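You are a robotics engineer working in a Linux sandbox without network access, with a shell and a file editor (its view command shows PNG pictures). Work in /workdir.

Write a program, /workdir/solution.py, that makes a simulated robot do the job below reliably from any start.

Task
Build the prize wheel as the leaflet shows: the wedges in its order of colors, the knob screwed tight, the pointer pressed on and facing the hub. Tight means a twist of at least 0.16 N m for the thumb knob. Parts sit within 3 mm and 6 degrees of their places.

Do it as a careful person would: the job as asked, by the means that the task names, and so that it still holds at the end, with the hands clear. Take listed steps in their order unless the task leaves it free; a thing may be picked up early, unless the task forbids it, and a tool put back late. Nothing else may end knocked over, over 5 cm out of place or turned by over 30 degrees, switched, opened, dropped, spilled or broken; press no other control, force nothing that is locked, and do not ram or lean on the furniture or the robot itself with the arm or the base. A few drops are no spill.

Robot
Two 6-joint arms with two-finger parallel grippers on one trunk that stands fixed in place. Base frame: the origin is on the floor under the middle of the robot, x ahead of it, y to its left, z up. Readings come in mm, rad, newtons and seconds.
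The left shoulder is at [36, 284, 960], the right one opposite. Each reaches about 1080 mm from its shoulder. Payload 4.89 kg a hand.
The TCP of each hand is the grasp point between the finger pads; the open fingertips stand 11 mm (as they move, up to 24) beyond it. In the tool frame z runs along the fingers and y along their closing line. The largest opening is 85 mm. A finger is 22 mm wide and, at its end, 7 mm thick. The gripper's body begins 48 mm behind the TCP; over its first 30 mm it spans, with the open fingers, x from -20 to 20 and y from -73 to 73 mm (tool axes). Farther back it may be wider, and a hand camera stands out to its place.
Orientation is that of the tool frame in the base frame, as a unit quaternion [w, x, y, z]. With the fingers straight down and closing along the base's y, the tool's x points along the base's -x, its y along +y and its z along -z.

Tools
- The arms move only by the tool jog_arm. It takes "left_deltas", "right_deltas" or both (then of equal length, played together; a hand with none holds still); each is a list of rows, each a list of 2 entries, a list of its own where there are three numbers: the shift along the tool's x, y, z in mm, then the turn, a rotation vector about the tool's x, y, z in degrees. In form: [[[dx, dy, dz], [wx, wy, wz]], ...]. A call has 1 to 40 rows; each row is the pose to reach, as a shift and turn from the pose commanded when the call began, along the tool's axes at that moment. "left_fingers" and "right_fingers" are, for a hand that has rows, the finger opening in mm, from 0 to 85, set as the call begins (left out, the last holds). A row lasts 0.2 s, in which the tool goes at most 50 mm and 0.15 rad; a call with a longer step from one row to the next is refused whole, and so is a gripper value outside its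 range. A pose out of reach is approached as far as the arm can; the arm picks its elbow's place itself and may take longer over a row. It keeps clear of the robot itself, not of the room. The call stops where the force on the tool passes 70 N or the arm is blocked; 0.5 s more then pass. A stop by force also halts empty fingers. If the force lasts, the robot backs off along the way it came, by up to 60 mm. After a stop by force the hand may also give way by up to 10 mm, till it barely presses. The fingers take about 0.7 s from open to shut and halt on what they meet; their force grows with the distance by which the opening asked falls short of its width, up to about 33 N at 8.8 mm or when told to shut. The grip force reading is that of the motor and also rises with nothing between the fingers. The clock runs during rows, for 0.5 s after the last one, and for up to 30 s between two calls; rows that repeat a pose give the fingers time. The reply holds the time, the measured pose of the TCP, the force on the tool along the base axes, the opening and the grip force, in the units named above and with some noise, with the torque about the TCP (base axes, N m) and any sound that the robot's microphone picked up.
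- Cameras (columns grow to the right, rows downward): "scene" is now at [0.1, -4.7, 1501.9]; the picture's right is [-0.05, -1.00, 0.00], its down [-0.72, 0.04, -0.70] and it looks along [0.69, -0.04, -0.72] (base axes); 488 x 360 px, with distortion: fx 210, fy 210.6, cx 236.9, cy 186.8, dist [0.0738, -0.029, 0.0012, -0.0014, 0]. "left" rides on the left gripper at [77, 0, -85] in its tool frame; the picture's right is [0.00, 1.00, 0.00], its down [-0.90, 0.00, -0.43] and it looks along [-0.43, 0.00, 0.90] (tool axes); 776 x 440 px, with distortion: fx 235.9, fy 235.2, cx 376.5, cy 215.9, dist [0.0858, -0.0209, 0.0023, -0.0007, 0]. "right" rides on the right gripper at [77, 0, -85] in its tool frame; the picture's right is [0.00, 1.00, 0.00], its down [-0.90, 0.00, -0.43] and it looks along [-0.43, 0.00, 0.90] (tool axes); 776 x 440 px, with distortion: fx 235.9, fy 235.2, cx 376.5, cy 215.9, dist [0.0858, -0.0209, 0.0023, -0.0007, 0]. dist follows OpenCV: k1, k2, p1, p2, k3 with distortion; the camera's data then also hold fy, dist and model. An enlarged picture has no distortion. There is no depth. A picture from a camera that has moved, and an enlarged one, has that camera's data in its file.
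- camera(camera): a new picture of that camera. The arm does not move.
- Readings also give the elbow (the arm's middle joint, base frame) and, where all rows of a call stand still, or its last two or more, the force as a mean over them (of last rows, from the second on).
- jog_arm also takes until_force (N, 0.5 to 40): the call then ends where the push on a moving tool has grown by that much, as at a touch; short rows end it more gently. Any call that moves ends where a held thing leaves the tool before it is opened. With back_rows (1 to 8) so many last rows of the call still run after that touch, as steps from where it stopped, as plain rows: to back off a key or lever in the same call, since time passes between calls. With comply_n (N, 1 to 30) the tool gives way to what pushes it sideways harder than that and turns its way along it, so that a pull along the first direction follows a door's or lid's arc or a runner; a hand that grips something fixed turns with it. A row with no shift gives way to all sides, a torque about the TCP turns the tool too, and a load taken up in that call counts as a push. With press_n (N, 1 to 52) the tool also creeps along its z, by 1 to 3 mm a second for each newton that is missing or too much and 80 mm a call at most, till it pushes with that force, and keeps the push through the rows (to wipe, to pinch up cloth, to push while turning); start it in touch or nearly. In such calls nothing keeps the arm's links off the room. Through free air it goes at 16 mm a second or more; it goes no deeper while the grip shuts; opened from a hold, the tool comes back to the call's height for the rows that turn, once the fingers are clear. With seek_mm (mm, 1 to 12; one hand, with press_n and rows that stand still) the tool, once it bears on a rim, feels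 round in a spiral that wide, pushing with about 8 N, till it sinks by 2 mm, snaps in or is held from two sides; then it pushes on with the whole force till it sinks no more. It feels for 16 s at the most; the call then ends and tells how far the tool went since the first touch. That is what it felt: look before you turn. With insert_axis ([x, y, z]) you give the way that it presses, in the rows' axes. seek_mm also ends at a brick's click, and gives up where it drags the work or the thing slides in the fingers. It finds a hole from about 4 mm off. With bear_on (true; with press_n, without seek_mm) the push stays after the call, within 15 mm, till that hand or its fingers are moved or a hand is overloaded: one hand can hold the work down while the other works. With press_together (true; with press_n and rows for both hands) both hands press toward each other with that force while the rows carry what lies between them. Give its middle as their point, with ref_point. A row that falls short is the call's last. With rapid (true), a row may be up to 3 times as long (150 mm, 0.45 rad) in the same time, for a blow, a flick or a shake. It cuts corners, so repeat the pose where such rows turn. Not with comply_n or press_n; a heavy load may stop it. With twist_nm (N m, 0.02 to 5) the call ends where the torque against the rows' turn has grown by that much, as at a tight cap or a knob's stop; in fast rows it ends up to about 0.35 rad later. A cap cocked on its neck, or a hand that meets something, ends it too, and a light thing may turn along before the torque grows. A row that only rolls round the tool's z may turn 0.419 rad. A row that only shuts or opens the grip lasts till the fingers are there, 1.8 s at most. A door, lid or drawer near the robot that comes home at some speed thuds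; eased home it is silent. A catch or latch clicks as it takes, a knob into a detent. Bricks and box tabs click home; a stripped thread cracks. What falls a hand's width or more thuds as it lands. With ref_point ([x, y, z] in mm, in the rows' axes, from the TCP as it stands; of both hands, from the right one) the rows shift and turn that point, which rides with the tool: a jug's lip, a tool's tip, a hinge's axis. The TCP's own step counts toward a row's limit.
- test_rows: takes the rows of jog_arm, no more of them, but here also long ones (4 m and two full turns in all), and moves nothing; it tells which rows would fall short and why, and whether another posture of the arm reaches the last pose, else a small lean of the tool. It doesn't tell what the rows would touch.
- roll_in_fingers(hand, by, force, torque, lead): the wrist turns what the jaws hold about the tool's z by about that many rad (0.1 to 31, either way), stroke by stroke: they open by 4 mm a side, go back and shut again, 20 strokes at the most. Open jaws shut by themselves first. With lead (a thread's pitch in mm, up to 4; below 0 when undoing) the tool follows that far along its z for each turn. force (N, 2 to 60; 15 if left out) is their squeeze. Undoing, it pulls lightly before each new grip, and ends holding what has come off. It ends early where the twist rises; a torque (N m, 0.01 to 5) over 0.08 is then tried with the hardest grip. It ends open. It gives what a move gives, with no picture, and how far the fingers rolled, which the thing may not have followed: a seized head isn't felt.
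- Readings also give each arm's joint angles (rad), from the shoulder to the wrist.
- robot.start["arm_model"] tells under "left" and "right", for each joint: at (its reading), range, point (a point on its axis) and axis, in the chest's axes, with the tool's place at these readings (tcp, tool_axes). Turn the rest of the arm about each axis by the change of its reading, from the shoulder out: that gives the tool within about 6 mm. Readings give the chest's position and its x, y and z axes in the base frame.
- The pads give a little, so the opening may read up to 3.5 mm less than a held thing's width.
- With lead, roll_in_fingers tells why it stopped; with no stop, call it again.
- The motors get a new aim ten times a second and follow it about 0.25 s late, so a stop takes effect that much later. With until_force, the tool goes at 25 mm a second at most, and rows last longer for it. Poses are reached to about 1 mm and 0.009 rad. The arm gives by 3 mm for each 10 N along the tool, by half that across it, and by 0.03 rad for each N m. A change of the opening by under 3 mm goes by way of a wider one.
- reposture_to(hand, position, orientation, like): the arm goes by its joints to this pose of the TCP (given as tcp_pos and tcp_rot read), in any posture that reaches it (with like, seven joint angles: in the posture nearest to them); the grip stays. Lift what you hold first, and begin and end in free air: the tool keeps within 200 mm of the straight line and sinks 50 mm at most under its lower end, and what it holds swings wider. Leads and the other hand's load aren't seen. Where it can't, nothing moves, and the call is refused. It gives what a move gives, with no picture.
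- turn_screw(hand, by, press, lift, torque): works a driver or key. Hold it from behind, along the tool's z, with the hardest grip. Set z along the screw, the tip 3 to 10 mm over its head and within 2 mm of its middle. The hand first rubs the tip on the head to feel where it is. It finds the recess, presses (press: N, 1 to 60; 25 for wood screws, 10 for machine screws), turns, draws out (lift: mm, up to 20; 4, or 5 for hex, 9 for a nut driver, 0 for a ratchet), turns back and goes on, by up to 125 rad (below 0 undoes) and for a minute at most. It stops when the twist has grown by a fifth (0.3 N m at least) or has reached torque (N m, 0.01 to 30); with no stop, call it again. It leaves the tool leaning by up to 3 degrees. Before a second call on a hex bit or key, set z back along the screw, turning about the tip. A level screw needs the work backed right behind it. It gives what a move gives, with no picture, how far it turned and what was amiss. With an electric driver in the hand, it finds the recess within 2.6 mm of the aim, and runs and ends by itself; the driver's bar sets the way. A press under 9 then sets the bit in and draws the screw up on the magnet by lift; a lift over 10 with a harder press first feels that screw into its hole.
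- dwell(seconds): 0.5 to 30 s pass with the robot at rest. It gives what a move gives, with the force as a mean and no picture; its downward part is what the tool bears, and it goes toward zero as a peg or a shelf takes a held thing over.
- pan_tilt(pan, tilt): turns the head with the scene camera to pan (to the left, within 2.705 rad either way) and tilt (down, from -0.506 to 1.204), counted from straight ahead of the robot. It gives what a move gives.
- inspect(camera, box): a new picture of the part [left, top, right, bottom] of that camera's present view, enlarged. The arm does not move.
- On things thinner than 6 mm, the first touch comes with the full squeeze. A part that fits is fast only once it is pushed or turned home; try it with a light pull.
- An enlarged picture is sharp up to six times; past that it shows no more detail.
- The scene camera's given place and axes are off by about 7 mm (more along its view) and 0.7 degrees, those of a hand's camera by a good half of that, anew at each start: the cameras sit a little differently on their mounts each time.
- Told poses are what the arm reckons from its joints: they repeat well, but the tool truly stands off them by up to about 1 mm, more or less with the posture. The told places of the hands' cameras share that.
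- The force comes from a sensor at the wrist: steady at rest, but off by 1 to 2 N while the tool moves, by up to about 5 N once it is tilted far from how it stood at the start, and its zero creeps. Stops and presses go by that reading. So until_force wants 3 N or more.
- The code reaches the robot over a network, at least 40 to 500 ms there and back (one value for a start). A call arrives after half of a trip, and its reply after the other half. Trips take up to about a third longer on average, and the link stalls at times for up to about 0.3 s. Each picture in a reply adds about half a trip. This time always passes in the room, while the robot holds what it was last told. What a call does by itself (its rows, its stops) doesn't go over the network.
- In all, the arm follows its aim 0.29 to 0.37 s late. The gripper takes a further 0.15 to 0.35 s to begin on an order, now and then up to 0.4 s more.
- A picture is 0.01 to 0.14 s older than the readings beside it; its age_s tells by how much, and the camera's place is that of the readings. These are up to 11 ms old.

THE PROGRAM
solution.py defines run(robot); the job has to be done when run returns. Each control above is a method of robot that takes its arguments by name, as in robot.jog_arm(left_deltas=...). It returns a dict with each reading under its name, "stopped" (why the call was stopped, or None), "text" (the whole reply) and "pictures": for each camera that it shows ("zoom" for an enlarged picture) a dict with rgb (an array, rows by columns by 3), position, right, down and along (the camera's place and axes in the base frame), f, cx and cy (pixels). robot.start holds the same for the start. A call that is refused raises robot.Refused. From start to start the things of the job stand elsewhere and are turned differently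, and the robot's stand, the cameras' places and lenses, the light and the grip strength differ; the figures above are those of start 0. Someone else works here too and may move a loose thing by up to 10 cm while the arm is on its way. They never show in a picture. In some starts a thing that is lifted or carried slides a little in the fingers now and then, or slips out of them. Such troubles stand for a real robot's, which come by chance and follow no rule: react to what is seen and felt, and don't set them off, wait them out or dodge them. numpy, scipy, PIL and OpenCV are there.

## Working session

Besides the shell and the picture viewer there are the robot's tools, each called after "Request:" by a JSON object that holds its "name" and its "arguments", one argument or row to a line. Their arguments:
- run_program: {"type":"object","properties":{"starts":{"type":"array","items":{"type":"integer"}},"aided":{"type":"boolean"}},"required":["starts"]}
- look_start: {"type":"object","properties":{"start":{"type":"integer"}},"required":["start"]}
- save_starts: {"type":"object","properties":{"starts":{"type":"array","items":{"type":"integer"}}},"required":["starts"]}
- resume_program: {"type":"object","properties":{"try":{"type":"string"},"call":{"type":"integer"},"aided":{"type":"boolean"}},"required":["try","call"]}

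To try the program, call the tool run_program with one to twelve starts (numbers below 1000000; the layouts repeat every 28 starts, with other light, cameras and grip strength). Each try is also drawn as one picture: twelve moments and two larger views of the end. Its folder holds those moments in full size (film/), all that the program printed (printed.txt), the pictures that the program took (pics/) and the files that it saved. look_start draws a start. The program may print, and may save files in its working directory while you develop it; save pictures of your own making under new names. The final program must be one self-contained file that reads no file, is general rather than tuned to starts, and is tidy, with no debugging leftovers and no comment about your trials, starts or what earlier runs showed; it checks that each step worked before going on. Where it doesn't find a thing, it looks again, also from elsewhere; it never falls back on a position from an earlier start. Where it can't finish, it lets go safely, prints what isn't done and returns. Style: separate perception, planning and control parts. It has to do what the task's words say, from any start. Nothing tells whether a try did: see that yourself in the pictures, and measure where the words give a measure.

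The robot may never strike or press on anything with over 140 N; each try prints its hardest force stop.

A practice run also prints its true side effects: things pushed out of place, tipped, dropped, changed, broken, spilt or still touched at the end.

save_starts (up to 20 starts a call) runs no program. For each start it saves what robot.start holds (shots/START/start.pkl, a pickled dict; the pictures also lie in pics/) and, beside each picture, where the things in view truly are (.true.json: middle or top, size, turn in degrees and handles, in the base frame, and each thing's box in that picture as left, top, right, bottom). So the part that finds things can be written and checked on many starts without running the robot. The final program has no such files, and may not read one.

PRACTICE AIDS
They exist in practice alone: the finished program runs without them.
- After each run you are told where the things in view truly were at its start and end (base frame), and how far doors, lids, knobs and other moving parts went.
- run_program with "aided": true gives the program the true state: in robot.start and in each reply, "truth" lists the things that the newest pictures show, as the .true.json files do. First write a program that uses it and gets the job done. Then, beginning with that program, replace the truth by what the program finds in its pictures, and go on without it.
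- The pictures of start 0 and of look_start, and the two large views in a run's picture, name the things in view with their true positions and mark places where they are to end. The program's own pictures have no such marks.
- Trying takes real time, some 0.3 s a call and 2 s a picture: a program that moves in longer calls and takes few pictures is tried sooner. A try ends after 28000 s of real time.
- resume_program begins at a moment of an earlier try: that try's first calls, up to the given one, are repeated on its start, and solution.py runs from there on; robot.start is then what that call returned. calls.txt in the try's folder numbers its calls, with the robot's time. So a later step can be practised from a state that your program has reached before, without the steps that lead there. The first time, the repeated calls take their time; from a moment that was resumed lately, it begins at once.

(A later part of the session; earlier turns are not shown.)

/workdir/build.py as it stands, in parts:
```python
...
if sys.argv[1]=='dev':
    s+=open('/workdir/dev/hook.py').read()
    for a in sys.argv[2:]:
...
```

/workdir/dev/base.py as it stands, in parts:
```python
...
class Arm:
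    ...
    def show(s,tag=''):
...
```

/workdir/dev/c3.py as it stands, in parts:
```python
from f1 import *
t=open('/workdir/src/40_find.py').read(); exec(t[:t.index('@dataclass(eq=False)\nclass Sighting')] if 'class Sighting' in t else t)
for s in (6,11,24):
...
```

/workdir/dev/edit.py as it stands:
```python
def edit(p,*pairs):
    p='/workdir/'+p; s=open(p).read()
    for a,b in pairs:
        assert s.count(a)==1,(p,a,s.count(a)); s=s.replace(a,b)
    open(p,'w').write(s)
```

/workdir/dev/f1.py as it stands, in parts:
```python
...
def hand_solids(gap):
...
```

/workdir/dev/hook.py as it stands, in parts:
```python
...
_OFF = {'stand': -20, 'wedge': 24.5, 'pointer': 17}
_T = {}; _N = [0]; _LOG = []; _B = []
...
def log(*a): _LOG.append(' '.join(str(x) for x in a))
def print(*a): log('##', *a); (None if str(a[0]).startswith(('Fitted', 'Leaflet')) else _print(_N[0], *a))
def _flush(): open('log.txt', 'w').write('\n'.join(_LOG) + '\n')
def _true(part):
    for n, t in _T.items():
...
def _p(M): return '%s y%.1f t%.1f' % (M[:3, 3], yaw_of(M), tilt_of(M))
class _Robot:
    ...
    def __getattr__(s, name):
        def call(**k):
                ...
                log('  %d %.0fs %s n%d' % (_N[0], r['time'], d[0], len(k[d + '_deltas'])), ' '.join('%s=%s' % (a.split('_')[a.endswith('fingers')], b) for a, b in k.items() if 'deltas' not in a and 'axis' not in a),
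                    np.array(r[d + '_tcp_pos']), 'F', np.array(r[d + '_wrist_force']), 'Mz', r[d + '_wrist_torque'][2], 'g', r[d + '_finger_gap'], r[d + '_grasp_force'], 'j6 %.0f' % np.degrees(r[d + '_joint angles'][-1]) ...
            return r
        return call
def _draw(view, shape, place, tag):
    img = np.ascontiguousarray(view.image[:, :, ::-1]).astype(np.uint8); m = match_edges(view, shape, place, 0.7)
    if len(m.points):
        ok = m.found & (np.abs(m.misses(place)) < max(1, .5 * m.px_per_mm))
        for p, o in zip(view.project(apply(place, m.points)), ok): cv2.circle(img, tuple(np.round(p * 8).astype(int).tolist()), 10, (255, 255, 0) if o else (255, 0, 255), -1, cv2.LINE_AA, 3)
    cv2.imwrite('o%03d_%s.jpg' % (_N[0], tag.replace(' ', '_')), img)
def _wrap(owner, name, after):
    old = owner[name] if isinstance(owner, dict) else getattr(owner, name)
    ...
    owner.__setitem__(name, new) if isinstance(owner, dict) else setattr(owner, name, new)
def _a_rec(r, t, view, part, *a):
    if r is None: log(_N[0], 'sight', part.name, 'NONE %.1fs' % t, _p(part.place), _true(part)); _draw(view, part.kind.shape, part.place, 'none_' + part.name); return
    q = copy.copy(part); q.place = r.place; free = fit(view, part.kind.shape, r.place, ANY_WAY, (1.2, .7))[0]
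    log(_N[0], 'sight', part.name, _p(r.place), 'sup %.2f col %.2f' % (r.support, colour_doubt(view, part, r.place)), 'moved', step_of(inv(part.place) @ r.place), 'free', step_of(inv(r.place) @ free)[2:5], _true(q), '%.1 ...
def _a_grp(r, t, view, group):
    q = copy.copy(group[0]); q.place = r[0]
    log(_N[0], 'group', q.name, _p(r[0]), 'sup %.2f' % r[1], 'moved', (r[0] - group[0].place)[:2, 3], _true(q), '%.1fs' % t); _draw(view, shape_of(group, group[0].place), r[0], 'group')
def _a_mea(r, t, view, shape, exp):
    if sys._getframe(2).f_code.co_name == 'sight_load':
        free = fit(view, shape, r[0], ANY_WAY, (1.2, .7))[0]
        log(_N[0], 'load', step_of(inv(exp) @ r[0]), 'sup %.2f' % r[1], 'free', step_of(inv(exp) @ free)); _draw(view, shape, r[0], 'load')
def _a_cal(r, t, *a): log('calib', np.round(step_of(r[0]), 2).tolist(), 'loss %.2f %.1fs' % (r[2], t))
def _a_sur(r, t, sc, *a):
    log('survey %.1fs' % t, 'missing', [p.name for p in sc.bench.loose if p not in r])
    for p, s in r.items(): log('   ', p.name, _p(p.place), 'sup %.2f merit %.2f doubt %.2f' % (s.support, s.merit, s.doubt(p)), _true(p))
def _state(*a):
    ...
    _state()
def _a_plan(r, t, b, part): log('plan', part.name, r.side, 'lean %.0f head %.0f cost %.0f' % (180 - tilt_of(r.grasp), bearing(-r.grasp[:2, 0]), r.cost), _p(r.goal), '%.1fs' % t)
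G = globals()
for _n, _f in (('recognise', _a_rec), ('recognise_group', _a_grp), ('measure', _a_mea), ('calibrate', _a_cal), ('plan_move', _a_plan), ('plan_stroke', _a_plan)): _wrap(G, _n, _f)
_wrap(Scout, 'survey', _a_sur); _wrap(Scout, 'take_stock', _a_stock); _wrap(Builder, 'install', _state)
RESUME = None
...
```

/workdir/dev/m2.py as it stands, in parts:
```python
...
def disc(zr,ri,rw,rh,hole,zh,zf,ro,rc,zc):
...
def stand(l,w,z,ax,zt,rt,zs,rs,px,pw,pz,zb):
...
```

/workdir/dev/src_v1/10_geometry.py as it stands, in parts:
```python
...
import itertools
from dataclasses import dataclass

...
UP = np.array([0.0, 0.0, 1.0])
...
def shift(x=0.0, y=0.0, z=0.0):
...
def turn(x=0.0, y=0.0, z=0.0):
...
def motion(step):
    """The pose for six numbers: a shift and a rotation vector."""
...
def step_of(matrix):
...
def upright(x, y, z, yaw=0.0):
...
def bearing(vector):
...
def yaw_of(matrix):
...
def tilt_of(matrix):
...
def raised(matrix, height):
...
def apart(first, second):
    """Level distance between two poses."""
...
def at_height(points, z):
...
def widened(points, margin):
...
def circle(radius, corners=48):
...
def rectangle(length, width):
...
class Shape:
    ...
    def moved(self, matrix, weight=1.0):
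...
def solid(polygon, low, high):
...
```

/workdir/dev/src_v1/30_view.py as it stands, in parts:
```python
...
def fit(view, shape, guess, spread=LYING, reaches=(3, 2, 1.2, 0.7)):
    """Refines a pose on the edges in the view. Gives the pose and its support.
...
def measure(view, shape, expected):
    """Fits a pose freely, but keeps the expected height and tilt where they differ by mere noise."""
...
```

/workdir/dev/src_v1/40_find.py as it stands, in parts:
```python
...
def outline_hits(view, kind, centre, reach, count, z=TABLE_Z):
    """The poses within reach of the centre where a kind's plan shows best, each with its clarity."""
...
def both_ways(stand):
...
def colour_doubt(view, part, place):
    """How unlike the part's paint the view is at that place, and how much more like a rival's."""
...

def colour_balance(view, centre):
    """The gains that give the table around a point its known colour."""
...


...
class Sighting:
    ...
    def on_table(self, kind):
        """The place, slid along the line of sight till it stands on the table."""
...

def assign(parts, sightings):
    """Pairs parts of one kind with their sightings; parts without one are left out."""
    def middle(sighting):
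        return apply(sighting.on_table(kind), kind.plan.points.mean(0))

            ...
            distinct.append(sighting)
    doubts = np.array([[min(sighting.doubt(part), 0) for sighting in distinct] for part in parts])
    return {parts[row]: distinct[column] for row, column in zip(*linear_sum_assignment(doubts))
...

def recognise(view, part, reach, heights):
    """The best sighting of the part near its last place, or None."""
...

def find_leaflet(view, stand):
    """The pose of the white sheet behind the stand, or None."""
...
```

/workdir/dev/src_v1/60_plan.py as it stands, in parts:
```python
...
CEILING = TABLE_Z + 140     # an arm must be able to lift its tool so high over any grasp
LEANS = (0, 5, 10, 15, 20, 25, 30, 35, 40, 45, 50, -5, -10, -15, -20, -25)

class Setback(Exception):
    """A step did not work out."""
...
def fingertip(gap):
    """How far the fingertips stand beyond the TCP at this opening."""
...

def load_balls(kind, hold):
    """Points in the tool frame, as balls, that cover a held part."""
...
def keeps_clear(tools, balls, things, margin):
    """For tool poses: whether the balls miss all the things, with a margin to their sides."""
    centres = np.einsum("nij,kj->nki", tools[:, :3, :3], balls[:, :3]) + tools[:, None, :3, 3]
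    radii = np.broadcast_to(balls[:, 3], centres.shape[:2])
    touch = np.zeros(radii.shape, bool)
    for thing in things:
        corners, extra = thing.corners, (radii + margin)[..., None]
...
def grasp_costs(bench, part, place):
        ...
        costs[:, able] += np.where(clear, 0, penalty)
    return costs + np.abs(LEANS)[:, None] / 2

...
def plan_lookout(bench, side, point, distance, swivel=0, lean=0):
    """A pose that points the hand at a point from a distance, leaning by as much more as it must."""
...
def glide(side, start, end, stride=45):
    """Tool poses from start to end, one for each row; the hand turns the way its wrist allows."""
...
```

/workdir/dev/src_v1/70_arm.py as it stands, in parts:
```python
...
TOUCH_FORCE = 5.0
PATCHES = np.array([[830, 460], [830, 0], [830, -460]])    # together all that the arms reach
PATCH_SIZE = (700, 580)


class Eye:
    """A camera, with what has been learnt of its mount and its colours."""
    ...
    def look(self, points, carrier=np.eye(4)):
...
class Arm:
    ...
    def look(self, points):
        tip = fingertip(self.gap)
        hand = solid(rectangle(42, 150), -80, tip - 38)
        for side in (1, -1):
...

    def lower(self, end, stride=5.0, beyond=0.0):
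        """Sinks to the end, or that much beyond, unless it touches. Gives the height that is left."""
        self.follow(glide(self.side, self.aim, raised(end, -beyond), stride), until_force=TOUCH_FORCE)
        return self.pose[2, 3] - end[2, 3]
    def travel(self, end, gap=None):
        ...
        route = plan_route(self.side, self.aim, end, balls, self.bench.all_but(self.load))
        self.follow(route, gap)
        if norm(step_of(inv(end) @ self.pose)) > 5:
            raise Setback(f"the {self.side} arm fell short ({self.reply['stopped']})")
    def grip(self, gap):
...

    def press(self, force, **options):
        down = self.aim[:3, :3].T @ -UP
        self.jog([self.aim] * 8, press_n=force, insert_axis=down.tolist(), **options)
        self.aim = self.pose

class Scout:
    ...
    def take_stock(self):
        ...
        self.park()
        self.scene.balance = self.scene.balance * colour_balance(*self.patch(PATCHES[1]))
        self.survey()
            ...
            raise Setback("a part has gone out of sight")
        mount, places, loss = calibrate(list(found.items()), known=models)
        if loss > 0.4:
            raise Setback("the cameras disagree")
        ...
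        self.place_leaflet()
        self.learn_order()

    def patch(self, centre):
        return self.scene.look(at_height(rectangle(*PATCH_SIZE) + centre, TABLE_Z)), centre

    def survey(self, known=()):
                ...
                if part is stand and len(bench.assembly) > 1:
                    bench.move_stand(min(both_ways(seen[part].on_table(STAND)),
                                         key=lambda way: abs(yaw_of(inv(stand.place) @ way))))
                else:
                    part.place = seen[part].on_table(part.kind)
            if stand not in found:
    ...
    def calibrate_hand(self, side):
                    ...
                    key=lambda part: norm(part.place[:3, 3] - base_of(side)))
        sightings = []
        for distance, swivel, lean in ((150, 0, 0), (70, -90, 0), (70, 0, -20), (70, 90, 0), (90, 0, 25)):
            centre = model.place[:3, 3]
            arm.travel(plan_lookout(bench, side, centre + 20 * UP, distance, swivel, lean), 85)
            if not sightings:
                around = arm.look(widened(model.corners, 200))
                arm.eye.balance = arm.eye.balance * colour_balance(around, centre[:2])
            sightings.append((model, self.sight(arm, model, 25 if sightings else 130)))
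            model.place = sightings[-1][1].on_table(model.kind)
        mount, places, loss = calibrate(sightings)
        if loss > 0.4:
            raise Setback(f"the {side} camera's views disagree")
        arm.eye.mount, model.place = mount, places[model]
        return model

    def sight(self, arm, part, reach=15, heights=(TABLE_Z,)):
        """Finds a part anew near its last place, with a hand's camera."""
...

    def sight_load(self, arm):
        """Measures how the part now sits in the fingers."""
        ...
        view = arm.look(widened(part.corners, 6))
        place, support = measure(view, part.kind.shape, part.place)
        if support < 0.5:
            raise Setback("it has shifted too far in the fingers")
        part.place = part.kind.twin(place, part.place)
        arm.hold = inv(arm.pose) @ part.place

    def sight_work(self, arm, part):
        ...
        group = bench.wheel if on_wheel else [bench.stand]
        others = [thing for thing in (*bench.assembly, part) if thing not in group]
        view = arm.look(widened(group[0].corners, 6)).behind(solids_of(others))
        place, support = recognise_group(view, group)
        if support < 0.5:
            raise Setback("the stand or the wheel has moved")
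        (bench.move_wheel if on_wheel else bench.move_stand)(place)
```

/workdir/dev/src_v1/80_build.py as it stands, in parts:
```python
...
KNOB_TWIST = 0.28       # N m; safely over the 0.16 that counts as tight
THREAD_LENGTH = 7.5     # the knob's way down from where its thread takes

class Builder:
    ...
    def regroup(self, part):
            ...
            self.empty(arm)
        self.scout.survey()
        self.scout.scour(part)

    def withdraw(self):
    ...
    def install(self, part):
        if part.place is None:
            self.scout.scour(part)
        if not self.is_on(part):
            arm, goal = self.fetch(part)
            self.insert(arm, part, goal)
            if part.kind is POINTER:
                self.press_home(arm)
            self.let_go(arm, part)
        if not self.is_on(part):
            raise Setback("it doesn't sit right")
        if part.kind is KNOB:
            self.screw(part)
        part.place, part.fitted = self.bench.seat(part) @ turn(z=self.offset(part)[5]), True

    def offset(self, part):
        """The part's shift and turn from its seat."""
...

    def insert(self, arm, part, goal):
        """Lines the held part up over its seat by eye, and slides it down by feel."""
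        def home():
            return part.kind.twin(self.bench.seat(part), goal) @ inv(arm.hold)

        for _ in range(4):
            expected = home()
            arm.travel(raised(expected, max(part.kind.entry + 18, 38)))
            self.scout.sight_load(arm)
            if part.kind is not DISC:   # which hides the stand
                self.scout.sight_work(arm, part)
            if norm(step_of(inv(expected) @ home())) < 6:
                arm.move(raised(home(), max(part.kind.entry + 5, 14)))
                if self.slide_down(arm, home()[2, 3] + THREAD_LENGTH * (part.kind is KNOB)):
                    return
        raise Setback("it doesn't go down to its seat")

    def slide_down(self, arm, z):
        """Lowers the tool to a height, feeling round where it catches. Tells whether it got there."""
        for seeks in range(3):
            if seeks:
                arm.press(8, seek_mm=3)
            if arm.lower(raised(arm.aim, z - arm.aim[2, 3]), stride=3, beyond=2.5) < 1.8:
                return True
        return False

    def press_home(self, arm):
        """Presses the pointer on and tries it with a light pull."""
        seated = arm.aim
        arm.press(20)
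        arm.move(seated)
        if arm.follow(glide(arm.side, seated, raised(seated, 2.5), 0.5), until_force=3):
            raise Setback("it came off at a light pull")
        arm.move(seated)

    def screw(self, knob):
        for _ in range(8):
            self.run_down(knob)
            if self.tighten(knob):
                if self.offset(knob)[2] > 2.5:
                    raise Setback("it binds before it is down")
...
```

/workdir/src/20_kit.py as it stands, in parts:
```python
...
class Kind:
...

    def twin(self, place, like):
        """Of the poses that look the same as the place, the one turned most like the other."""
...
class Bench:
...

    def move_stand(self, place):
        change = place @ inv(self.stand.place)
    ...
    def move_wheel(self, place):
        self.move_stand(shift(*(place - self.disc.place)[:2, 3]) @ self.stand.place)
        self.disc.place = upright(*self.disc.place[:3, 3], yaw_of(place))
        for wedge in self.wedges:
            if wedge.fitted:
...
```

```bash
cd /workdir/dev && cat >> edit.py <<'E'
def swap(p,start,end,new):
    """replace from the start marker up to (not including) the end marker"""
    p='/workdir/'+p; s=open(p).read(); assert s.count(start)==1,(start,s.count(start))
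    i=s.index(start); j=s.index(end,i+1) if end else len(s)
    open(p,'w').write(s[:i]+new+s[j:])
E
python3 - <<'E'
from edit import *
F='src/40_find.py'
swap(F,'def colour_balance','def assign','''def colour_balance(view, centre, radius):
    """The gains that give the table on a ring around a point its known colour."""
    ring = np.vstack([circle(radius + extra) + centre for extra in (0, 10, 20)])
    return TABLE_COLOUR / np.median(view.colours(at_height(ring, TABLE_Z)), axis=0)


def search(view, kind, centre, reach, count):
    """Sightings of things of one kind that stand on the table near a point."""
    return [replace(fit(view, kind.shape, place, kind.spread(3, 3, 8, 1, 1, 3), 1 + int(kind.radius // 2)),
                    clarity=clarity)
            for place, clarity in outline_hits(view, kind, centre, reach, count)]


def doubt(sighting, part):
    """Below zero where the sighting may well be of the part."""
    return colour_doubt(sighting.view, part, sighting.place) + 0.2 - sighting.merit


''')
edit(F,("sighting.on_table(kind)","sighting.standing_at(TABLE_Z, kind)"),("min(sighting.doubt(part), 0)","min(doubt(sighting, part), 0)"))
swap(F,'def recognise(view','def find_leaflet','''def measure(view, kind, guess, levels):
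    """A sighting near the guess: upright on one of the levels, unless the view speaks against it."""
    free = fit(view, kind.shape, guess, kind.spread(3, 3, 5, 2.5, 2.5, 3))
    resting = [fit(view, kind.shape, free.standing_at(z, kind), kind.spread(1.5, 1.5, 0.4, 0.2, 0.2, 2))
               for z in levels if abs(z - free.place[2, 3]) < 8]
    return max(resting + [free], key=lambda sighting: sighting.support - 0.08 * (sighting is free))


def measure_held(view, kind, tool, hold):
    """A sighting of a held part. It can slide along the pads and turn between them, but not tip them."""
    grasp = inv(hold)
    pads = upright(*grasp[:3, 3], bearing(grasp[:2, 1]) - 90)
    seen = fit(view, kind.shape.moved(inv(pads)), tool @ hold @ pads, kind.spread(2.5, 0.7, 3, 0.6, 4, 3))
    return replace(seen, place=seen.place @ inv(pads))


def recognise(view, part, reach, heights, levels):
    """The best sighting of the part at its last place or, on those heights, near it; or None."""
    best = measure(view, part.kind, part.place, levels)
    if doubt(best, part) > -0.45:
        hits = [hit for z in heights
                for hit in outline_hits(view, part.kind, part.place[:2, 3], reach, 6, z)]
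        hits.sort(key=lambda hit: colour_doubt(view, part, hit[0]) - hit[1])
        others = [measure(view, part.kind, place, levels) for place, _ in hits[:2 + len(heights)]]
        best = min([best] + others, key=lambda sighting: doubt(sighting, part))
    best.place = part.kind.twin(best.place, part.place)
    return best if best.support > 0.55 and doubt(best, part) < -0.2 else None


def recognise_group(view, group, z):
    """A sighting of the first of several things that move as one. It stands at that height."""
    base, shape = group[0], shape_of(group, group[0].place)

    def surprise(place):
        change = place @ inv(base.place)
        return (sum(colour_doubt(view, thing, change @ thing.place) for thing in group[1:])
                + abs(yaw_of(change)) / 100)

    def fit_near(place):
        guess = min((place @ turn(z=angle) for angle in np.arange(0, 360, base.kind.period)), key=surprise)
        return fit(view, shape, guess, base.kind.spread(3, 3, 0.5, 0.2, 0.2, 2.5))

    best = fit_near(upright(*base.place[:2, 3], z, yaw_of(base.place)))
    if best.support < 0.75:
        for place, _ in outline_hits(view, base.kind, base.place[:2, 3], 110, 1, z):
            other = fit_near(place)
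            best = other if other.support > best.support + 0.15 else best
    return best


def calibrate(sightings, known=()):
    """A camera's mount from (part, sighting) pairs, given that the parts lie on the table.

    Gives the mount, the parts' places and how far the worst sighting is at odds with them,
    in multiples of an edge's tolerance. Known parts stay put.
    """
    parts = list(dict.fromkeys(part for part, _ in sightings))
    spread = np.r_[4, 4, 8, 0.5, 0.5, 0.5, np.repeat([0.1 if p in known else 100 for p in parts], 3)]
    pairings = []
    for part, seen in sightings:
        matches = Matches(seen.view, part.kind.shape, part.kind.twin(seen.place, part.place), 1)
        pairings.append((part, matches, *matches.pair(0, matches.tolerance)))

    def unpack(values):
        steps = zip(parts, values[6:].reshape(-1, 3))
        return motion(values[:6]), {p: p.place @ upright(x, y, 0, yaw) for p, (x, y, yaw) in steps}

    def misfits(values):
        mount, places = unpack(values)
        return [(matches.shifts(places[part], mount) - misses) * np.sqrt(shares) / matches.tolerance
                for part, matches, misses, shares in pairings]

    values = least_squares(lambda values: np.concatenate([*misfits(values), values / spread / 5]),
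                           np.zeros(len(spread)), max_nfev=20).x
    return *unpack(values), max(norm(misfit) for misfit, (part, _) in zip(misfits(values), sightings)
                                if part in (known or parts))


''')
edit('src/10_geometry.py',("from dataclasses import dataclass","from dataclasses import dataclass, replace"))
K='src/20_kit.py'
edit(K,('''    def twin(self, place, like):''','''    def spread(self, *amounts):
        """How far a pose may be off along and about its axes; a round part's turn doesn't show."""
        return np.multiply(amounts, [1, 1, 1, 1, 1, self.period > 0])

    def twin(self, place, like):'''),
('''        self.move_stand(shift(*(place - self.disc.place)[:2, 3]) @ self.stand.place)
        self.disc.place = upright(*self.disc.place[:3, 3], yaw_of(place))
''','''        self.move_stand(place @ turn(z=yaw_of(inv(place) @ self.stand.place)) @ inv(SEATS[DISC]))
        self.disc.place = place
'''),
('''    def move_stand(self, place):''','''    def levels(self, part):
        """The heights on which the part is likely to rest."""
        seat = SEATS[DISC][2, 3] + POCKET_FLOOR if part.kind is WEDGE else SEATS[part.kind][2, 3]
        return [TABLE_Z] if part.kind is KNOB else [TABLE_Z, TABLE_Z + seat]

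    def move_stand(self, place):'''))
P='src/60_plan.py'
edit(P,("LEANS = (0, 5, 10, 15, 20, 25, 30, 35, 40, 45, 50, -5, -10, -15, -20, -25)","LEANS = np.arange(-50, 46, 5)"),
("    return costs + np.abs(LEANS)[:, None] / 2","    grazing_view = 2 * np.maximum(LEANS - 20, 0)\n    return costs + (np.abs(LEANS) / 2 + grazing_view)[:, None]"),
('''def load_balls''','''def hand_solids(gap, tool):
    """The parts of a hand that stand in its camera's view."""
    half, tip = gap / 2, fingertip(gap)
    finger = np.array([[0, -40], [18, -40], [14, -17], [9, 0], [0, 0]]) + [half, tip]
    links = np.array([[3, -80], [72, -72], [half + 24, tip - 42], [half + 3, tip - 38]])
    jaw = (solid(finger, -12, 12) + solid(links, -20, 20)).moved(turn(y=90) @ turn(z=90))
    palm = solid(rectangle(74, 60), -120, -68)
    return (jaw + jaw.moved(turn(z=180)) + palm).moved(tool).solids


def load_balls'''),
("    touch = np.zeros(radii.shape, bool)\n","    touch = centres[..., 2] < TABLE_Z + radii - 1.5\n"),
("whether the balls miss all the things, with","whether the balls miss the table and the things, with"))
A='src/70_arm.py'
swap(A,"        tip = fingertip(self.gap)\n","    def jog","""        return self.eye.look(points, self.pose).behind(hand_solids(self.gap, self.pose))

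""")
edit(A,("def lower(self, end, stride=5.0, beyond=0.0):","def lower(self, end, stride=5.0, beyond=0.0, force=TOUCH_FORCE):"),("stride), until_force=TOUCH_FORCE)","stride), until_force=force)"),
("""        self.follow(route, gap)
""","""        if self.follow(route, gap) and norm(step_of(inv(end) @ self.pose)) > 2:
            self.move(end)
"""),
("""    def press(self, force, **options):
        down = self.aim[:3, :3].T @ -UP
        self.jog([self.aim] * 8, press_n=force, insert_axis=down.tolist(), **options)
""","""    def feel_round(self):
        down = self.aim[:3, :3].T @ -UP
        self.jog([self.aim] * 8, press_n=8, seek_mm=3, insert_axis=down.tolist())
"""),
("colour_balance(*self.patch(PATCHES[1]))","colour_balance(*self.patch(PATCHES[1]), 250)"),
("""        mount, places, loss = calibrate(list(found.items()), known=models)
        if loss > 0.4:""","""        mount, places, misfit = calibrate(list(found.items()), known=models)
        if misfit > 3:"""),
("both_ways(seen[part].on_table(STAND))","both_ways(seen[part].standing_at(TABLE_Z, STAND))"),
("seen[part].on_table(part.kind)","seen[part].standing_at(TABLE_Z, part.kind)"),
("recognise(view, part, reach, heights)","recognise(view, part, reach, heights, self.bench.levels(part))"),
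("""        place, support = measure(view, part.kind.shape, part.place)
        if support < 0.5:
            raise Setback("it has shifted too far in the fingers")
        part.place = part.kind.twin(place, part.place)
        arm.hold = inv(arm.pose) @ part.place
""","""        sighting = measure_held(view, part.kind, arm.pose, arm.hold)
        if sighting.support < 0.5:
            raise Setback("it has shifted too far in the fingers")
        part.place, arm.hold = sighting.place, inv(arm.pose) @ sighting.place
"""),
("""        place, support = recognise_group(view, group)
        if support < 0.5:""","""        sighting = recognise_group(view, group, TABLE_Z + on_wheel * SEATS[DISC][2, 3])
        if sighting.support < 0.5:"""),
("bench.move_stand)(place)","bench.move_stand)(sighting.place)"),
("PATCH_SIZE = (700, 580)\n","""PATCH_SIZE = (700, 580)
# The views that calibrate a hand's camera: step to the side, distance, swivel and lean.
VANTAGES = ((0, 150, 0, 0), (0, 70, -90, 0), (70, 60, 0, -15), (0, 70, 90, 0), (-70, 60, 0, 0), (0, 90, 0, 25))
"""))
swap(A,"        sightings = []\n        for distance","    def sight(",'''        sightings = []
        for aside, *vantage in VANTAGES:
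            centre = model.place[:3, 3]
            arm.travel(plan_lookout(bench, side, centre + [0, aside, 20], *vantage), 85)
            if not sightings:
                around = arm.look(widened(model.corners, 60))
                arm.eye.balance = arm.eye.balance * colour_balance(around, centre[:2], model.kind.radius + 10)
            sightings.append((model, self.sight(arm, model, 25 if sightings else 130)))
            mount, places, misfit = calibrate(sightings)
            if misfit > 4:
                raise Setback(f"the {side} camera's views disagree")
            arm.eye.mount, model.place = mount, places[model]
        return model

''')
edit(A,('''    def sight_load(self, arm):''','''    def look_over(self):
        """Measures the stand and the wheel from above. Gives the arm that did."""
        bench = self.bench
        arm = self.nearest_arm(bench.stand.place[:3, 3])
        arm.travel(plan_lookout(bench, arm.side, bench.stand.place[:3, 3], 150), 85)
        self.sight_work(arm, bench.pointer)
        if bench.wheel:
            self.sight_work(arm, bench.knob)
        return arm

    def sight_load(self, arm):'''),
("        others = [thing for thing in (*bench.assembly, part) if thing not in group]\n","        others = [thing for thing in bench.all_but(*group) if thing in (*bench.assembly, part)]\n"))
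B='src/80_build.py'
edit(B,("""        self.scout.survey()
""","""        self.scout.survey()
        self.scout.look_over()
"""),
("""            if part.kind is POINTER:
                self.press_home(arm)
            self.let_go(arm, part)
""","""            self.let_go(arm, part)
            if part.kind is not DISC:
                self.scout.sight_work(arm, part)
"""),
("""            self.screw(part)
""","""            self.screw(part)
        if part.kind is POINTER:
            self.press_home(part)
"""))
swap(B,"    def insert(","    def screw(",'''    def insert(self, arm, part, goal):
        """Lines the held part up over its seat by eye, and slides it down by feel."""
        def home():
            return part.kind.twin(self.bench.seat(part), goal) @ inv(arm.hold)

        def line_up(go, height, tolerance):
            for _ in range(4):
                expected = home()
                go(raised(expected, height))
                self.scout.sight_load(arm)
                if part.kind is not DISC:   # which hides the stand
                    self.scout.sight_work(arm, part)
                if norm(step_of(inv(expected) @ home())) < tolerance:
                    return
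            raise Setback("it can't be lined up")

        line_up(arm.travel, max(part.kind.entry + 18, 38), 8)
        for attempt in range(3):
            line_up(arm.move, part.kind.entry + 9, 3)
            arm.move(raised(home(), part.kind.entry + 6))
            seeks = attempt // 2 if part.kind is WEDGE else 2     # the wheel turns along with a seek
            if self.slide_down(arm, home()[2, 3] + THREAD_LENGTH * (part.kind is KNOB), seeks):
                return
        raise Setback("it doesn't go down to its seat")

    def slide_down(self, arm, z, seeks):
        """Lowers the tool to a height, feeling round where it catches. Tells whether it got there."""
        for caught in range(seeks + 1):
            if caught:
                arm.feel_round()
            if arm.lower(raised(arm.aim, z - arm.aim[2, 3]), stride=3, beyond=2.5) < 1.8:
                return True
        return False

    def press_home(self, pointer):
        """Presses the pointer on, tries it with a light pull and presses again."""
        arm, _ = self.approach(pointer, plan_move)
        arm.grip(0)
        arm.lower(arm.aim, stride=1, beyond=10, force=PRESS_FORCE)
        seated = arm.pose
        arm.move(seated)
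        loose = arm.follow(glide(arm.side, seated, raised(seated, 2.5), 0.4), until_force=3)
        arm.lower(seated, stride=1, beyond=6, force=PRESS_FORCE)
        arm.move(seated)
        self.let_go(arm, pointer)
        if loose:
            raise Setback("it came off at a light pull")

''')
edit(B,("THREAD_LENGTH = 7.5 ","PRESS_FORCE = 15.0\nTHREAD_LENGTH = 7.5 "))
E
cat s1.py
```

```text
from p1 import *
exec(src('30','40','70'))
class FakeScout(Scout):
    def __init__(s,st): s.bench=Bench(); s.f=iter(sorted(glob.glob(f'/workdir/runs/008_start{st}/pics/*zoom.png'))[:3]); s.bal=colour_balance(View(load(f'/workdir/shots/{st}/pics/000_scene')),[850,-50])
    def park(s): pass
    def patch(s,c): return View(load(next(s.f)),balance=s.bal),c
for st in (20,3):
    S=FakeScout(st); t0=time.time(); found=S.survey(); T={p.name:p for p in tbench(st).all_but()}; print(st,len(found),time.time()-t0)
    known=[S.bench.disc,S.bench.wedges[1]]
    for p in known: p.place=T[p.name].place
    t0=time.time(); m,pl,loss=calibrate(list(found.items()),known); print(step_of(m),loss,time.time()-t0)
    for p,s in found.items(): print(p.name,(p.place-T[p.name].place)[:2,3],(pl[p]-T[p.name].place)[:2,3],'%.0f %.2f %.2f'%(wrap(yaw_of(pl[p])-yaw_of(T[p.name].place),p.kind.period or 1),s.merit,s.doubt(p)))
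```

```bash
cd /workdir/dev && python3 - <<'E'
from edit import *
H='dev/hook.py'
swap(H,'def _draw','def _wrap','''def _draw(view, shape, place, tag):
    img = np.ascontiguousarray(view.image[:, :, ::-1]).astype(np.uint8); m = Matches(view, shape, place, 1)
    for p, o in zip(m.pixels, m.pair(0, m.tolerance)[1] / m.weights): cv2.circle(img, tuple(np.round(p * 8).astype(int).tolist()), 12, (255, 255, 0) if o > .5 else (255, 0, 255), -1, cv2.LINE_AA, 3)
    cv2.imwrite('o%03d_%s.jpg' % (_N[0], tag.replace(' ', '_')), img)
_C = []
def _case(what, view, **k): _C.append(dict(what=what, n=_N[0], mount=view.mount, balance=view.balance, screens=[np.float32(x) for x in view.screens], **k))
''')
swap(H,'def _a_rec','def _a_cal','''def _a_rec(r, t, view, part, *a):
    _case('sight', view, name=part.name, place=part.place, args=a, true=_truth(part))
    if r is None: log(_N[0], 'sight', part.name, 'NONE %.1fs' % t, _p(part.place), _true(part)); _draw(view, part.kind.shape, part.place, 'none_' + part.name); return
    q = copy.copy(part); q.place = r.place; free = fit(view, part.kind.shape, r.place, part.kind.spread(1, 1, 3, 3, 3, 2), 1)
    log(_N[0], 'sight', part.name, _p(r.place), 'sup %.2f col %.2f' % (r.support, colour_doubt(view, part, r.place)), 'moved', step_of(inv(part.place) @ r.place), 'free', step_of(inv(r.place) @ free.place)[2:5], '%.2f' % free.support, _true(q), '%.1fs' % t); _draw(view, part.kind.shape, r.place, part.name)
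def _a_grp(r, t, view, group, z):
    q = copy.copy(group[0]); q.place = r.place; _case('group', view, group=[(p.name, p.place) for p in group], z=z, true=_truth(q))
    log(_N[0], 'group', q.name, _p(r.place), 'sup %.2f' % r.support, 'moved', (r.place - group[0].place)[:2, 3], '%.1f' % yaw_of(inv(group[0].place) @ r.place), _true(q), '%.1fs' % t); _draw(view, shape_of(group, group[0].place), r.place, 'group')
def _a_mea(r, t, view, kind, tool, hold):
    name = [p.name for p in _B[0].bench.parts if p.kind is kind][0]; _case('load', view, name=name, tool=tool, hold=hold)
    log(_N[0], 'load', step_of(inv(tool @ hold) @ r.place), 'sup %.2f' % r.support); _draw(view, kind.shape, r.place, 'load')
def _a_on(r, t, b, part):
    if norm(b.offset(part)[:2]) < 15: log('is_on', part.name, r, b.offset(part))
def _a_low(r, t, *a): log('      left %.1f' % r)
''')
swap(H,'def _true','def _p(','''def _truth(part):
    for n, t in _T.items():
        if part.name in n and 'centre' in t: return upright(*t['centre'][:2], t['foot_top_z'][0], t['yaw']) @ shift(_OFF.get(n.split()[1], 0)), t.get('tilt')
def _true(part):
    t = _truth(part)
    return 'err %s tilt %s' % (step_of(inv(part.kind.twin(t[0], part.place)) @ part.place), t[1]) if t else ''
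''')
edit(H,("s.doubt(p)","doubt(s, p)"),("('measure', _a_mea)","('measure_held', _a_mea)"),("_wrap(Builder, 'install', _state)","_wrap(Builder, 'install', _state); _wrap(Builder, 'is_on', _a_on); _wrap(Arm, 'lower', _a_low)"),
("def _flush(): ","def _flush(): pickle.dump(_C, open('cases.pkl', 'wb')); "),("(r['stopped'] or '')[:90]","(r['stopped'] or '').replace('the force on the tool changed by as much as was asked', 'TOUCH').replace('stopped in ', '').split(';')[0][:110]"))
edit('dev/s1.py',("[850,-50])","[830,0],250)"),("s.doubt(p)","doubt(s,p)"),("for st in (20,3):","for st in (20,3,0,14,18,28):"),
("    for p,s in found.items(): print(p.name,","    print('  worst xy %.1f'%max(apart(pl[p],T[p.name].place) for p in found),'merits',np.round([s.merit for s in found.values()],2).tolist())\n    for p,s in found.items():\n      if apart(pl[p],T[p.name].place)>4 or doubt(s,p)>-.1: print(p.name,"))
E
python3 s1.py & python3 p1.py > /tmp/p1.txt; wait; cat /tmp/p1.txt
```

```text
20 14 22.02553367614746
[-2.2  6.7  7.5 -0.6 -0.4  0.5] 0.9315283765419641 1.6215200424194336
  worst xy 2.0 merits [0.54, 0.38, 0.79, 0.66, 0.46, 0.57, 0.74, 0.72, 0.5, 0.58, 0.75, 0.74, 0.6, 0.59]
disc [0. 0.] [0. 0.] 0 0.38 -0.08
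orange wedge [0. 0.] [-0. -0.] 0 0.46 -0.07
purple wedge [ 27.7 -25.5] [ 0.3 -1.8] 0 0.50 -0.01
3 14 20.284037590026855
[ -0.1  -1.9 -11.9   0.    0.4  -0.4] 0.5449598553056424 1.1872544288635254
  worst xy 2.1 merits [0.57, 0.44, 0.77, 0.64, 0.6, 0.47, 0.66, 0.71, 0.64, 0.73, 0.62, 0.72, 0.55, 0.57]
yellow wedge [-5.8 17.2] [-0.3  0.8] -0 0.47 -0.07
0 3s 481 7.2 col R0 | poi R0
1 3s 508 7.3 col R0 | yel L0 | blu R5 | ora L0 | pur R15
2 3s 510 7.3 blu R20 | gre R20 | pur R15 | poi L20
3 5s 578 7.3 col R0 | dis L15 | yel R20 | blu R15 R20 | whi R10 | pur R10 | hub R0 | kno L15 | poi R0
4 3s 518 7.3 yel R10 | blu R10 | gre R5 | pur R5
5 3s 469 7.3 col R0 | blu R5 | whi L0 | hub R0 | kno R0 | poi L10
6 10s 603 7.4 blu R30 L0 | whi L0 | red R40 | ora L10 | bla L15 | gre R10 L15 | pur L5
7 2s 578 7.4 col R0 | dis L5 | yel R20 | blu R30 | whi R10 | gre R5 | pur R10 | hub R0 | kno L5 | poi R20
8 6s 606 7.1 yel R0 L5 | blu R30 | whi L15 | red R5 | gre R10 | pur R20 | poi L20
9 4s 633 7.6 col L5 | dis L5 | yel R0 R45 | blu R40 | whi L20 | red R10 | ora R35 | bla R5 | gre R25 | pur R30 | hub L5 | kno L5 | poi L30
10 9s 686 7.3 yel R30 | blu R30 L20 | whi R15 | ora R10 | gre R5 | pur R20 | poi L0 R0
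11 10s 732 7.4 col L5 | dis L10 | yel R30 | blu R5 R15 | whi L0 | red R10 | ora R20 | bla R35 | gre R15 L15 | pur R30 L25 | hub L10 | kno L5
12 2s 481 7.3 col R0 | yel R5 | blu R5 | hub R0 | kno R0 | poi R10
13 2s 484 7.3 yel R5 | blu R5 | poi R10
14 6s 616 7.3 yel R40 | blu L15 | whi L15 | red R5 | gre R5 L0 | pur L20 | poi L20
15 2s 578 7.3 yel R30 | blu R25 | whi L0 | gre R15 | pur L5
16 6s 578 7.2 col L10 | blu R20 | bla R5 | gre R0 L5 | pur R10
17 1s 652 7.4 col R5 | dis L25 | yel R15 | bla R15 | gre R25 | pur R25 | hub R5 | kno L30
18 2s 449 7.3 yel R5 | blu R20 | whi L0 | red R30 | ora R15 | gre R20 | poi L20
19 2s 452 7.2 yel L15 | blu R15 | whi L0 | bla L0 | pur R10
20 2s 528 7.2 col L20 | dis L20 | blu R5 | red R5 | ora R15 | bla R15 | gre R5 | hub R5 | kno L20 | poi L10
21 2s 508 7.3 col R0 | yel R10 | blu R10 | poi L15
22 2s 425 7.2 yel L5 | blu L20 | whi L0 | red L0 | ora R5 | bla R10 | gre R20 | pur L25
23 5s 557 7.3 yel L10 | blu R35 | whi L5 | red R5 | bla R5 | gre R25 L0 | pur L15
24 5s 559 7.5 yel L35 | blu R40 | whi L5 | red R5 | bla R5 | gre R20 L0 | pur L20
25 2s 479 7.2 blu R5 | whi L5 | red R5 | gre L0 | pur R5 | poi L25
26 1s 537 7.3 yel R20 | blu R20 | whi R5 | red R35 | ora R10 | gre R25 | pur R15 | poi L15
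27 2s 518 7.3 dis L5 | yel R5 | blu R40 | whi L0 | red R25 | ora R10 | gre R20 | poi L0 L20Traceback (most recent call last):
  File "/workdir/dev/s1.py", line 8, in <module>
    S=FakeScout(st); t0=time.time(); found=S.survey(); T={p.name:p for p in tbench(st).all_but()}; print(st,len(found),time.time()-t0)
                                           ~~~~~~~~^^
  File "<string>", line 605, in survey
  File "/workdir/dev/s1.py", line 6, in patch
    def patch(s,c): return View(load(next(s.f)),balance=s.bal),c
                                     ~~~~^^^^^
StopIteration
```

```bash
cd /workdir/dev && python3 - <<'E'
from edit import *
edit('src/40_find.py',("+ 0.2 - sighting.merit","+ 0.1 - sighting.merit"),("> -0.45:","> -0.55:"),("< -0.2 else","< -0.3 else"))
edit('src/70_arm.py',("        self.learn_order()\n","        self.learn_order()\n        for part in bench.parts:\n            if part.place is None:\n                self.scour(part)\n"))
edit('src/80_build.py',("        if part.place is None:\n            self.scout.scour(part)\n",""))
edit('dev/hook.py',("(180 - tilt_of(r.grasp), ","(-np.degrees(np.arcsin(r.grasp[2, 0])), "))
E
cd .. && python3 build.py dev
```

```text
1736 lines
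```

Request:
{"name": "run_program", "arguments": {
  "starts": [0,6,11,24],
  "aided": true
}}

```text
start 0: the program ran to its end; ended at 626 s after 237 calls; force stops 0; side effects: none; picture: runs/011_start0/film.png
truly, at the start (base frame, mm): wheel stand middle [756.0, -58.0, 778.0], turned -87.0 degrees; glide collar middle [572.0, -61.0, 745.0], turned 168.0 degrees; ribbed disc middle [779.0, 229.0, 754.0], turned -91.0 degrees; red wedge middle [733.0, -395.0, 753.0], turned 3.0 degrees; white wedge middle [583.0, -232.0, 753.0], turned -179.0 degrees; blue wedge middle [854.0, -386.0, 753.0], turned 100.0 degrees; yellow wedge middle [612.0, -478.0, 753.0], turned 8.0 degrees; purple wedge middle [722.0, -260.0, 753.0], turned 19.0 degrees; green wedge middle [844.0, -263.0, 753.0], turned 153.0 degrees; black wedge middle [630.0, -386.0, 753.0], turned 1.0 degrees; orange wedge middle [840.0, -559.0, 753.0], turned 52.0 degrees; hub cover middle [711.0, 428.0, 749.0], turned 4.0 degrees; thumb knob middle [644.0, 448.0, 753.0], turned -105.0 degrees; arrow pointer middle [583.0, 182.0, 766.0], turned 7.0 degrees
truly, at the end (base frame, mm): wheel stand middle [756.0, -58.0, 778.0], turned -87.0 degrees; glide collar middle [755.0, -37.0, 765.0], turned 154.0 degrees; ribbed disc middle [779.0, 229.0, 754.0], turned -91.0 degrees; red wedge middle [733.0, -395.0, 753.0], turned 3.0 degrees; white wedge middle [583.0, -232.0, 753.0], turned -179.0 degrees; blue wedge middle [854.0, -386.0, 753.0], turned 100.0 degrees; yellow wedge middle [612.0, -478.0, 753.0], turned 8.0 degrees; purple wedge middle [722.0, -260.0, 753.0], turned 19.0 degrees; green wedge middle [844.0, -263.0, 753.0], turned 153.0 degrees; black wedge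 middle [630.0, -386.0, 753.0], turned 1.0 degrees; orange wedge middle [840.0, -559.0, 753.0], turned 52.0 degrees; hub cover middle [711.0, 428.0, 749.0], turned 4.0 degrees; thumb knob middle [644.0, 448.0, 753.0], turned -105.0 degrees; arrow pointer middle [583.0, 182.0, 766.0], turned 7.0 degrees
20 Trouble with the kit: the left camera's views disagree
39 Trouble with the kit: the left camera's views disagree
58 Trouble with the kit: the left camera's views disagree
133 Trouble with the collar: the stand or the wheel has moved
139 Trouble with the collar: the stand or the wheel has moved
169 Trouble with the collar: the stand or the wheel has moved
199 Trouble with the collar: the stand or the wheel has moved
205 Trouble with the collar: the stand or the wheel has moved
235 Trouble with the collar: the stand or the wheel has moved
235 Giving up: 6 attempts with the collar failed
237 Not fitted: collar, disc, yellow wedge, blue wedge, white wedge, red wedge, orange wedge, black wedge, green wedge, purple wedge, hub cover, knob, pointer
calls 237 cpu 209 wall 813

start 6: the program ran to its end; ended at 871 s after 489 calls; force stops 0; side effects: none; picture: runs/011_start6/film.png
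truly, at the start (base frame, mm): wheel stand middle [879.0, 120.0, 778.0], turned 92.0 degrees; glide collar middle [708.0, 102.0, 745.0], turned 0.0 degrees; ribbed disc middle [880.0, 380.0, 754.0], turned -80.0 degrees; red wedge middle [1019.0, -328.0, 753.0], turned -37.0 degrees; white wedge middle [688.0, -102.0, 753.0], turned -176.0 degrees; blue wedge middle [1030.0, -201.0, 753.0], turned -9.0 degrees; yellow wedge middle [817.0, -347.0, 753.0], turned -146.0 degrees; purple wedge middle [694.0, 0.0, 753.0], turned -168.0 degrees; green wedge middle [968.0, -98.0, 753.0], turned 162.0 degrees; black wedge middle [699.0, -230.0, 753.0], turned -8.0 degrees; orange wedge middle [840.0, -89.0, 753.0], turned 135.0 degrees; hub cover middle [863.0, 563.0, 749.0], turned -35.0 degrees; thumb knob middle [708.0, 394.0, 753.0], turned 156.0 degrees; arrow pointer middle [781.0, 543.0, 766.0], turned -91.0 degrees
truly, at the end (base frame, mm): wheel stand middle [879.0, 120.0, 778.0], turned 92.0 degrees; glide collar middle [880.0, 100.0, 765.0], turned 1.0 degrees; ribbed disc middle [880.0, 100.0, 784.0], turned -95.0 degrees; red wedge middle [886.0, 159.0, 789.0], turned 85.0 degrees; white wedge middle [842.0, 144.0, 789.0], turned 130.0 degrees; blue wedge middle [822.0, 105.0, 789.0], turned 175.0 degrees; yellow wedge middle [835.0, 63.0, 789.0], turned -140.0 degrees; purple wedge middle [875.0, 43.0, 789.0], turned -95.0 degrees; green wedge middle [918.0, 55.0, 789.0], turned -50.0 degrees; black wedge middle [938.0, 95.0, 789.0], turned -5.0 degrees; orange wedge middle [924.0, 137.0, 789.0], turned 40.0 degrees; hub cover middle [880.0, 100.0, 794.0], turned -62.0 degrees; thumb knob middle [880.0, 100.0, 818.0], turned 137.0 degrees; arrow pointer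 middle [875.0, 207.0, 786.0], turned 93.0 degrees
156 Trouble with the red wedge: the stand or the wheel has moved
172 Trouble with the red wedge: the red wedge is not where it was
382 Trouble with the knob: the knob is not where it was
417 The knob took a twist of 0.30 N m
420 Trouble with the knob: the knob is not where it was
450 The knob took a twist of 0.48 N m
489 The prize wheel is complete.
calls 489 cpu 140 wall 1163

start 11: the program ran to its end; ended at 251 s after 74 calls; force stops 0; side effects: none; picture: runs/011_start11/film.png
truly, at the start (base frame, mm): wheel stand middle [900.0, 84.0, 778.0], turned -178.0 degrees; glide collar middle [833.0, 386.0, 745.0], turned 0.0 degrees; ribbed disc middle [988.0, 337.0, 754.0], turned 1.0 degrees; red wedge middle [881.0, -236.0, 753.0], turned -6.0 degrees; white wedge middle [740.0, -87.0, 753.0], turned 78.0 degrees; blue wedge middle [967.0, -454.0, 753.0], turned 55.0 degrees; yellow wedge middle [738.0, -441.0, 753.0], turned -145.0 degrees; purple wedge middle [1090.0, -312.0, 753.0], turned -146.0 degrees; green wedge middle [1003.0, -175.0, 753.0], turned 171.0 degrees; black wedge middle [771.0, -234.0, 753.0], turned -136.0 degrees; orange wedge middle [856.0, -380.0, 753.0], turned -172.0 degrees; hub cover middle [846.0, -82.0, 749.0], turned 38.0 degrees; thumb knob middle [781.0, 532.0, 753.0], turned 166.0 degrees; arrow pointer middle [806.0, 278.0, 766.0], turned -107.0 degrees
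truly, at the end (base frame, mm): wheel stand middle [900.0, 84.0, 778.0], turned -178.0 degrees; glide collar middle [785.0, 443.0, 745.0], turned 5.0 degrees; ribbed disc middle [988.0, 337.0, 754.0], turned 1.0 degrees; red wedge middle [881.0, -236.0, 753.0], turned -6.0 degrees; white wedge middle [740.0, -87.0, 753.0], turned 78.0 degrees; blue wedge middle [967.0, -454.0, 753.0], turned 55.0 degrees; yellow wedge middle [738.0, -441.0, 753.0], turned -145.0 degrees; purple wedge middle [1090.0, -312.0, 753.0], turned -146.0 degrees; green wedge middle [1003.0, -175.0, 753.0], turned 171.0 degrees; black wedge middle [771.0, -234.0, 753.0], turned -136.0 degrees; orange wedge middle [856.0, -380.0, 753.0], turned -172.0 degrees; hub cover middle [846.0, -82.0, 749.0], turned 38.0 degrees; thumb knob middle [781.0, 532.0, 753.0], turned 166.0 degrees; arrow pointer middle [806.0, 278.0, 766.0], turned -107.0 degrees
42 Trouble with the collar: the collar is not where it was
48 Trouble with the collar: the stand or the wheel has moved
54 Trouble with the collar: the stand or the wheel has moved
60 Trouble with the collar: the stand or the wheel has moved
66 Trouble with the collar: the stand or the wheel has moved
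72 Trouble with the collar: the stand or the wheel has moved
72 Giving up: 6 attempts with the collar failed
74 Not fitted: collar, disc, yellow wedge, blue wedge, white wedge, red wedge, orange wedge, black wedge, green wedge, purple wedge, hub cover, knob, pointer
calls 74 cpu 142 wall 356

start 24: the program ran to its end; ended at 444 s after 201 calls; force stops 0; side effects: none; picture: runs/011_start24/film.png
truly, at the start (base frame, mm): wheel stand middle [844.0, 126.0, 778.0], turned -93.0 degrees; glide collar middle [690.0, 303.0, 745.0], turned 89.0 degrees; ribbed disc middle [917.0, 415.0, 754.0], turned 72.0 degrees; red wedge middle [873.0, -201.0, 753.0], turned -144.0 degrees; white wedge middle [722.0, -82.0, 753.0], turned -102.0 degrees; blue wedge middle [1002.0, -227.0, 753.0], turned -113.0 degrees; yellow wedge middle [729.0, -331.0, 753.0], turned -119.0 degrees; purple wedge middle [873.0, -95.0, 753.0], turned -1.0 degrees; green wedge middle [992.0, -92.0, 753.0], turned -77.0 degrees; black wedge middle [708.0, -229.0, 753.0], turned -4.0 degrees; orange wedge middle [838.0, -376.0, 753.0], turned -80.0 degrees; hub cover middle [725.0, 408.0, 749.0], turned -52.0 degrees; thumb knob middle [692.0, 185.0, 753.0], turned 40.0 degrees; arrow pointer middle [753.0, 537.0, 766.0], turned 80.0 degrees
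truly, at the end (base frame, mm): wheel stand middle [844.0, 126.0, 778.0], turned -93.0 degrees; glide collar middle [690.0, 303.0, 745.0], turned 89.0 degrees; ribbed disc middle [917.0, 415.0, 754.0], turned 72.0 degrees; red wedge middle [873.0, -201.0, 753.0], turned -144.0 degrees; white wedge middle [722.0, -82.0, 753.0], turned -102.0 degrees; blue wedge middle [1002.0, -227.0, 753.0], turned -113.0 degrees; yellow wedge middle [729.0, -331.0, 753.0], turned -119.0 degrees; purple wedge middle [873.0, -95.0, 753.0], turned -1.0 degrees; green wedge middle [992.0, -92.0, 753.0], turned -77.0 degrees; black wedge middle [708.0, -229.0, 753.0], turned -4.0 degrees; orange wedge middle [838.0, -376.0, 753.0], turned -80.0 degrees; hub cover middle [725.0, 408.0, 749.0], turned -52.0 degrees; thumb knob middle [692.0, 185.0, 753.0], turned 40.0 degrees; arrow pointer middle [753.0, 537.0, 766.0], turned 80.0 degrees
34 Trouble with the kit: the right camera's views disagree
67 Trouble with the kit: the right camera's views disagree
100 Trouble with the kit: the right camera's views disagree
133 Trouble with the kit: the right camera's views disagree
166 Trouble with the kit: the right camera's views disagree
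199 Trouble with the kit: the right camera's views disagree
199 Giving up: 6 attempts with the kit failed
201 Not fitted: collar, disc, red wedge, orange wedge, yellow wedge, green wedge, blue wedge, purple wedge, white wedge, black wedge, hub cover, knob, pointer
calls 201 cpu 135 wall 531
```

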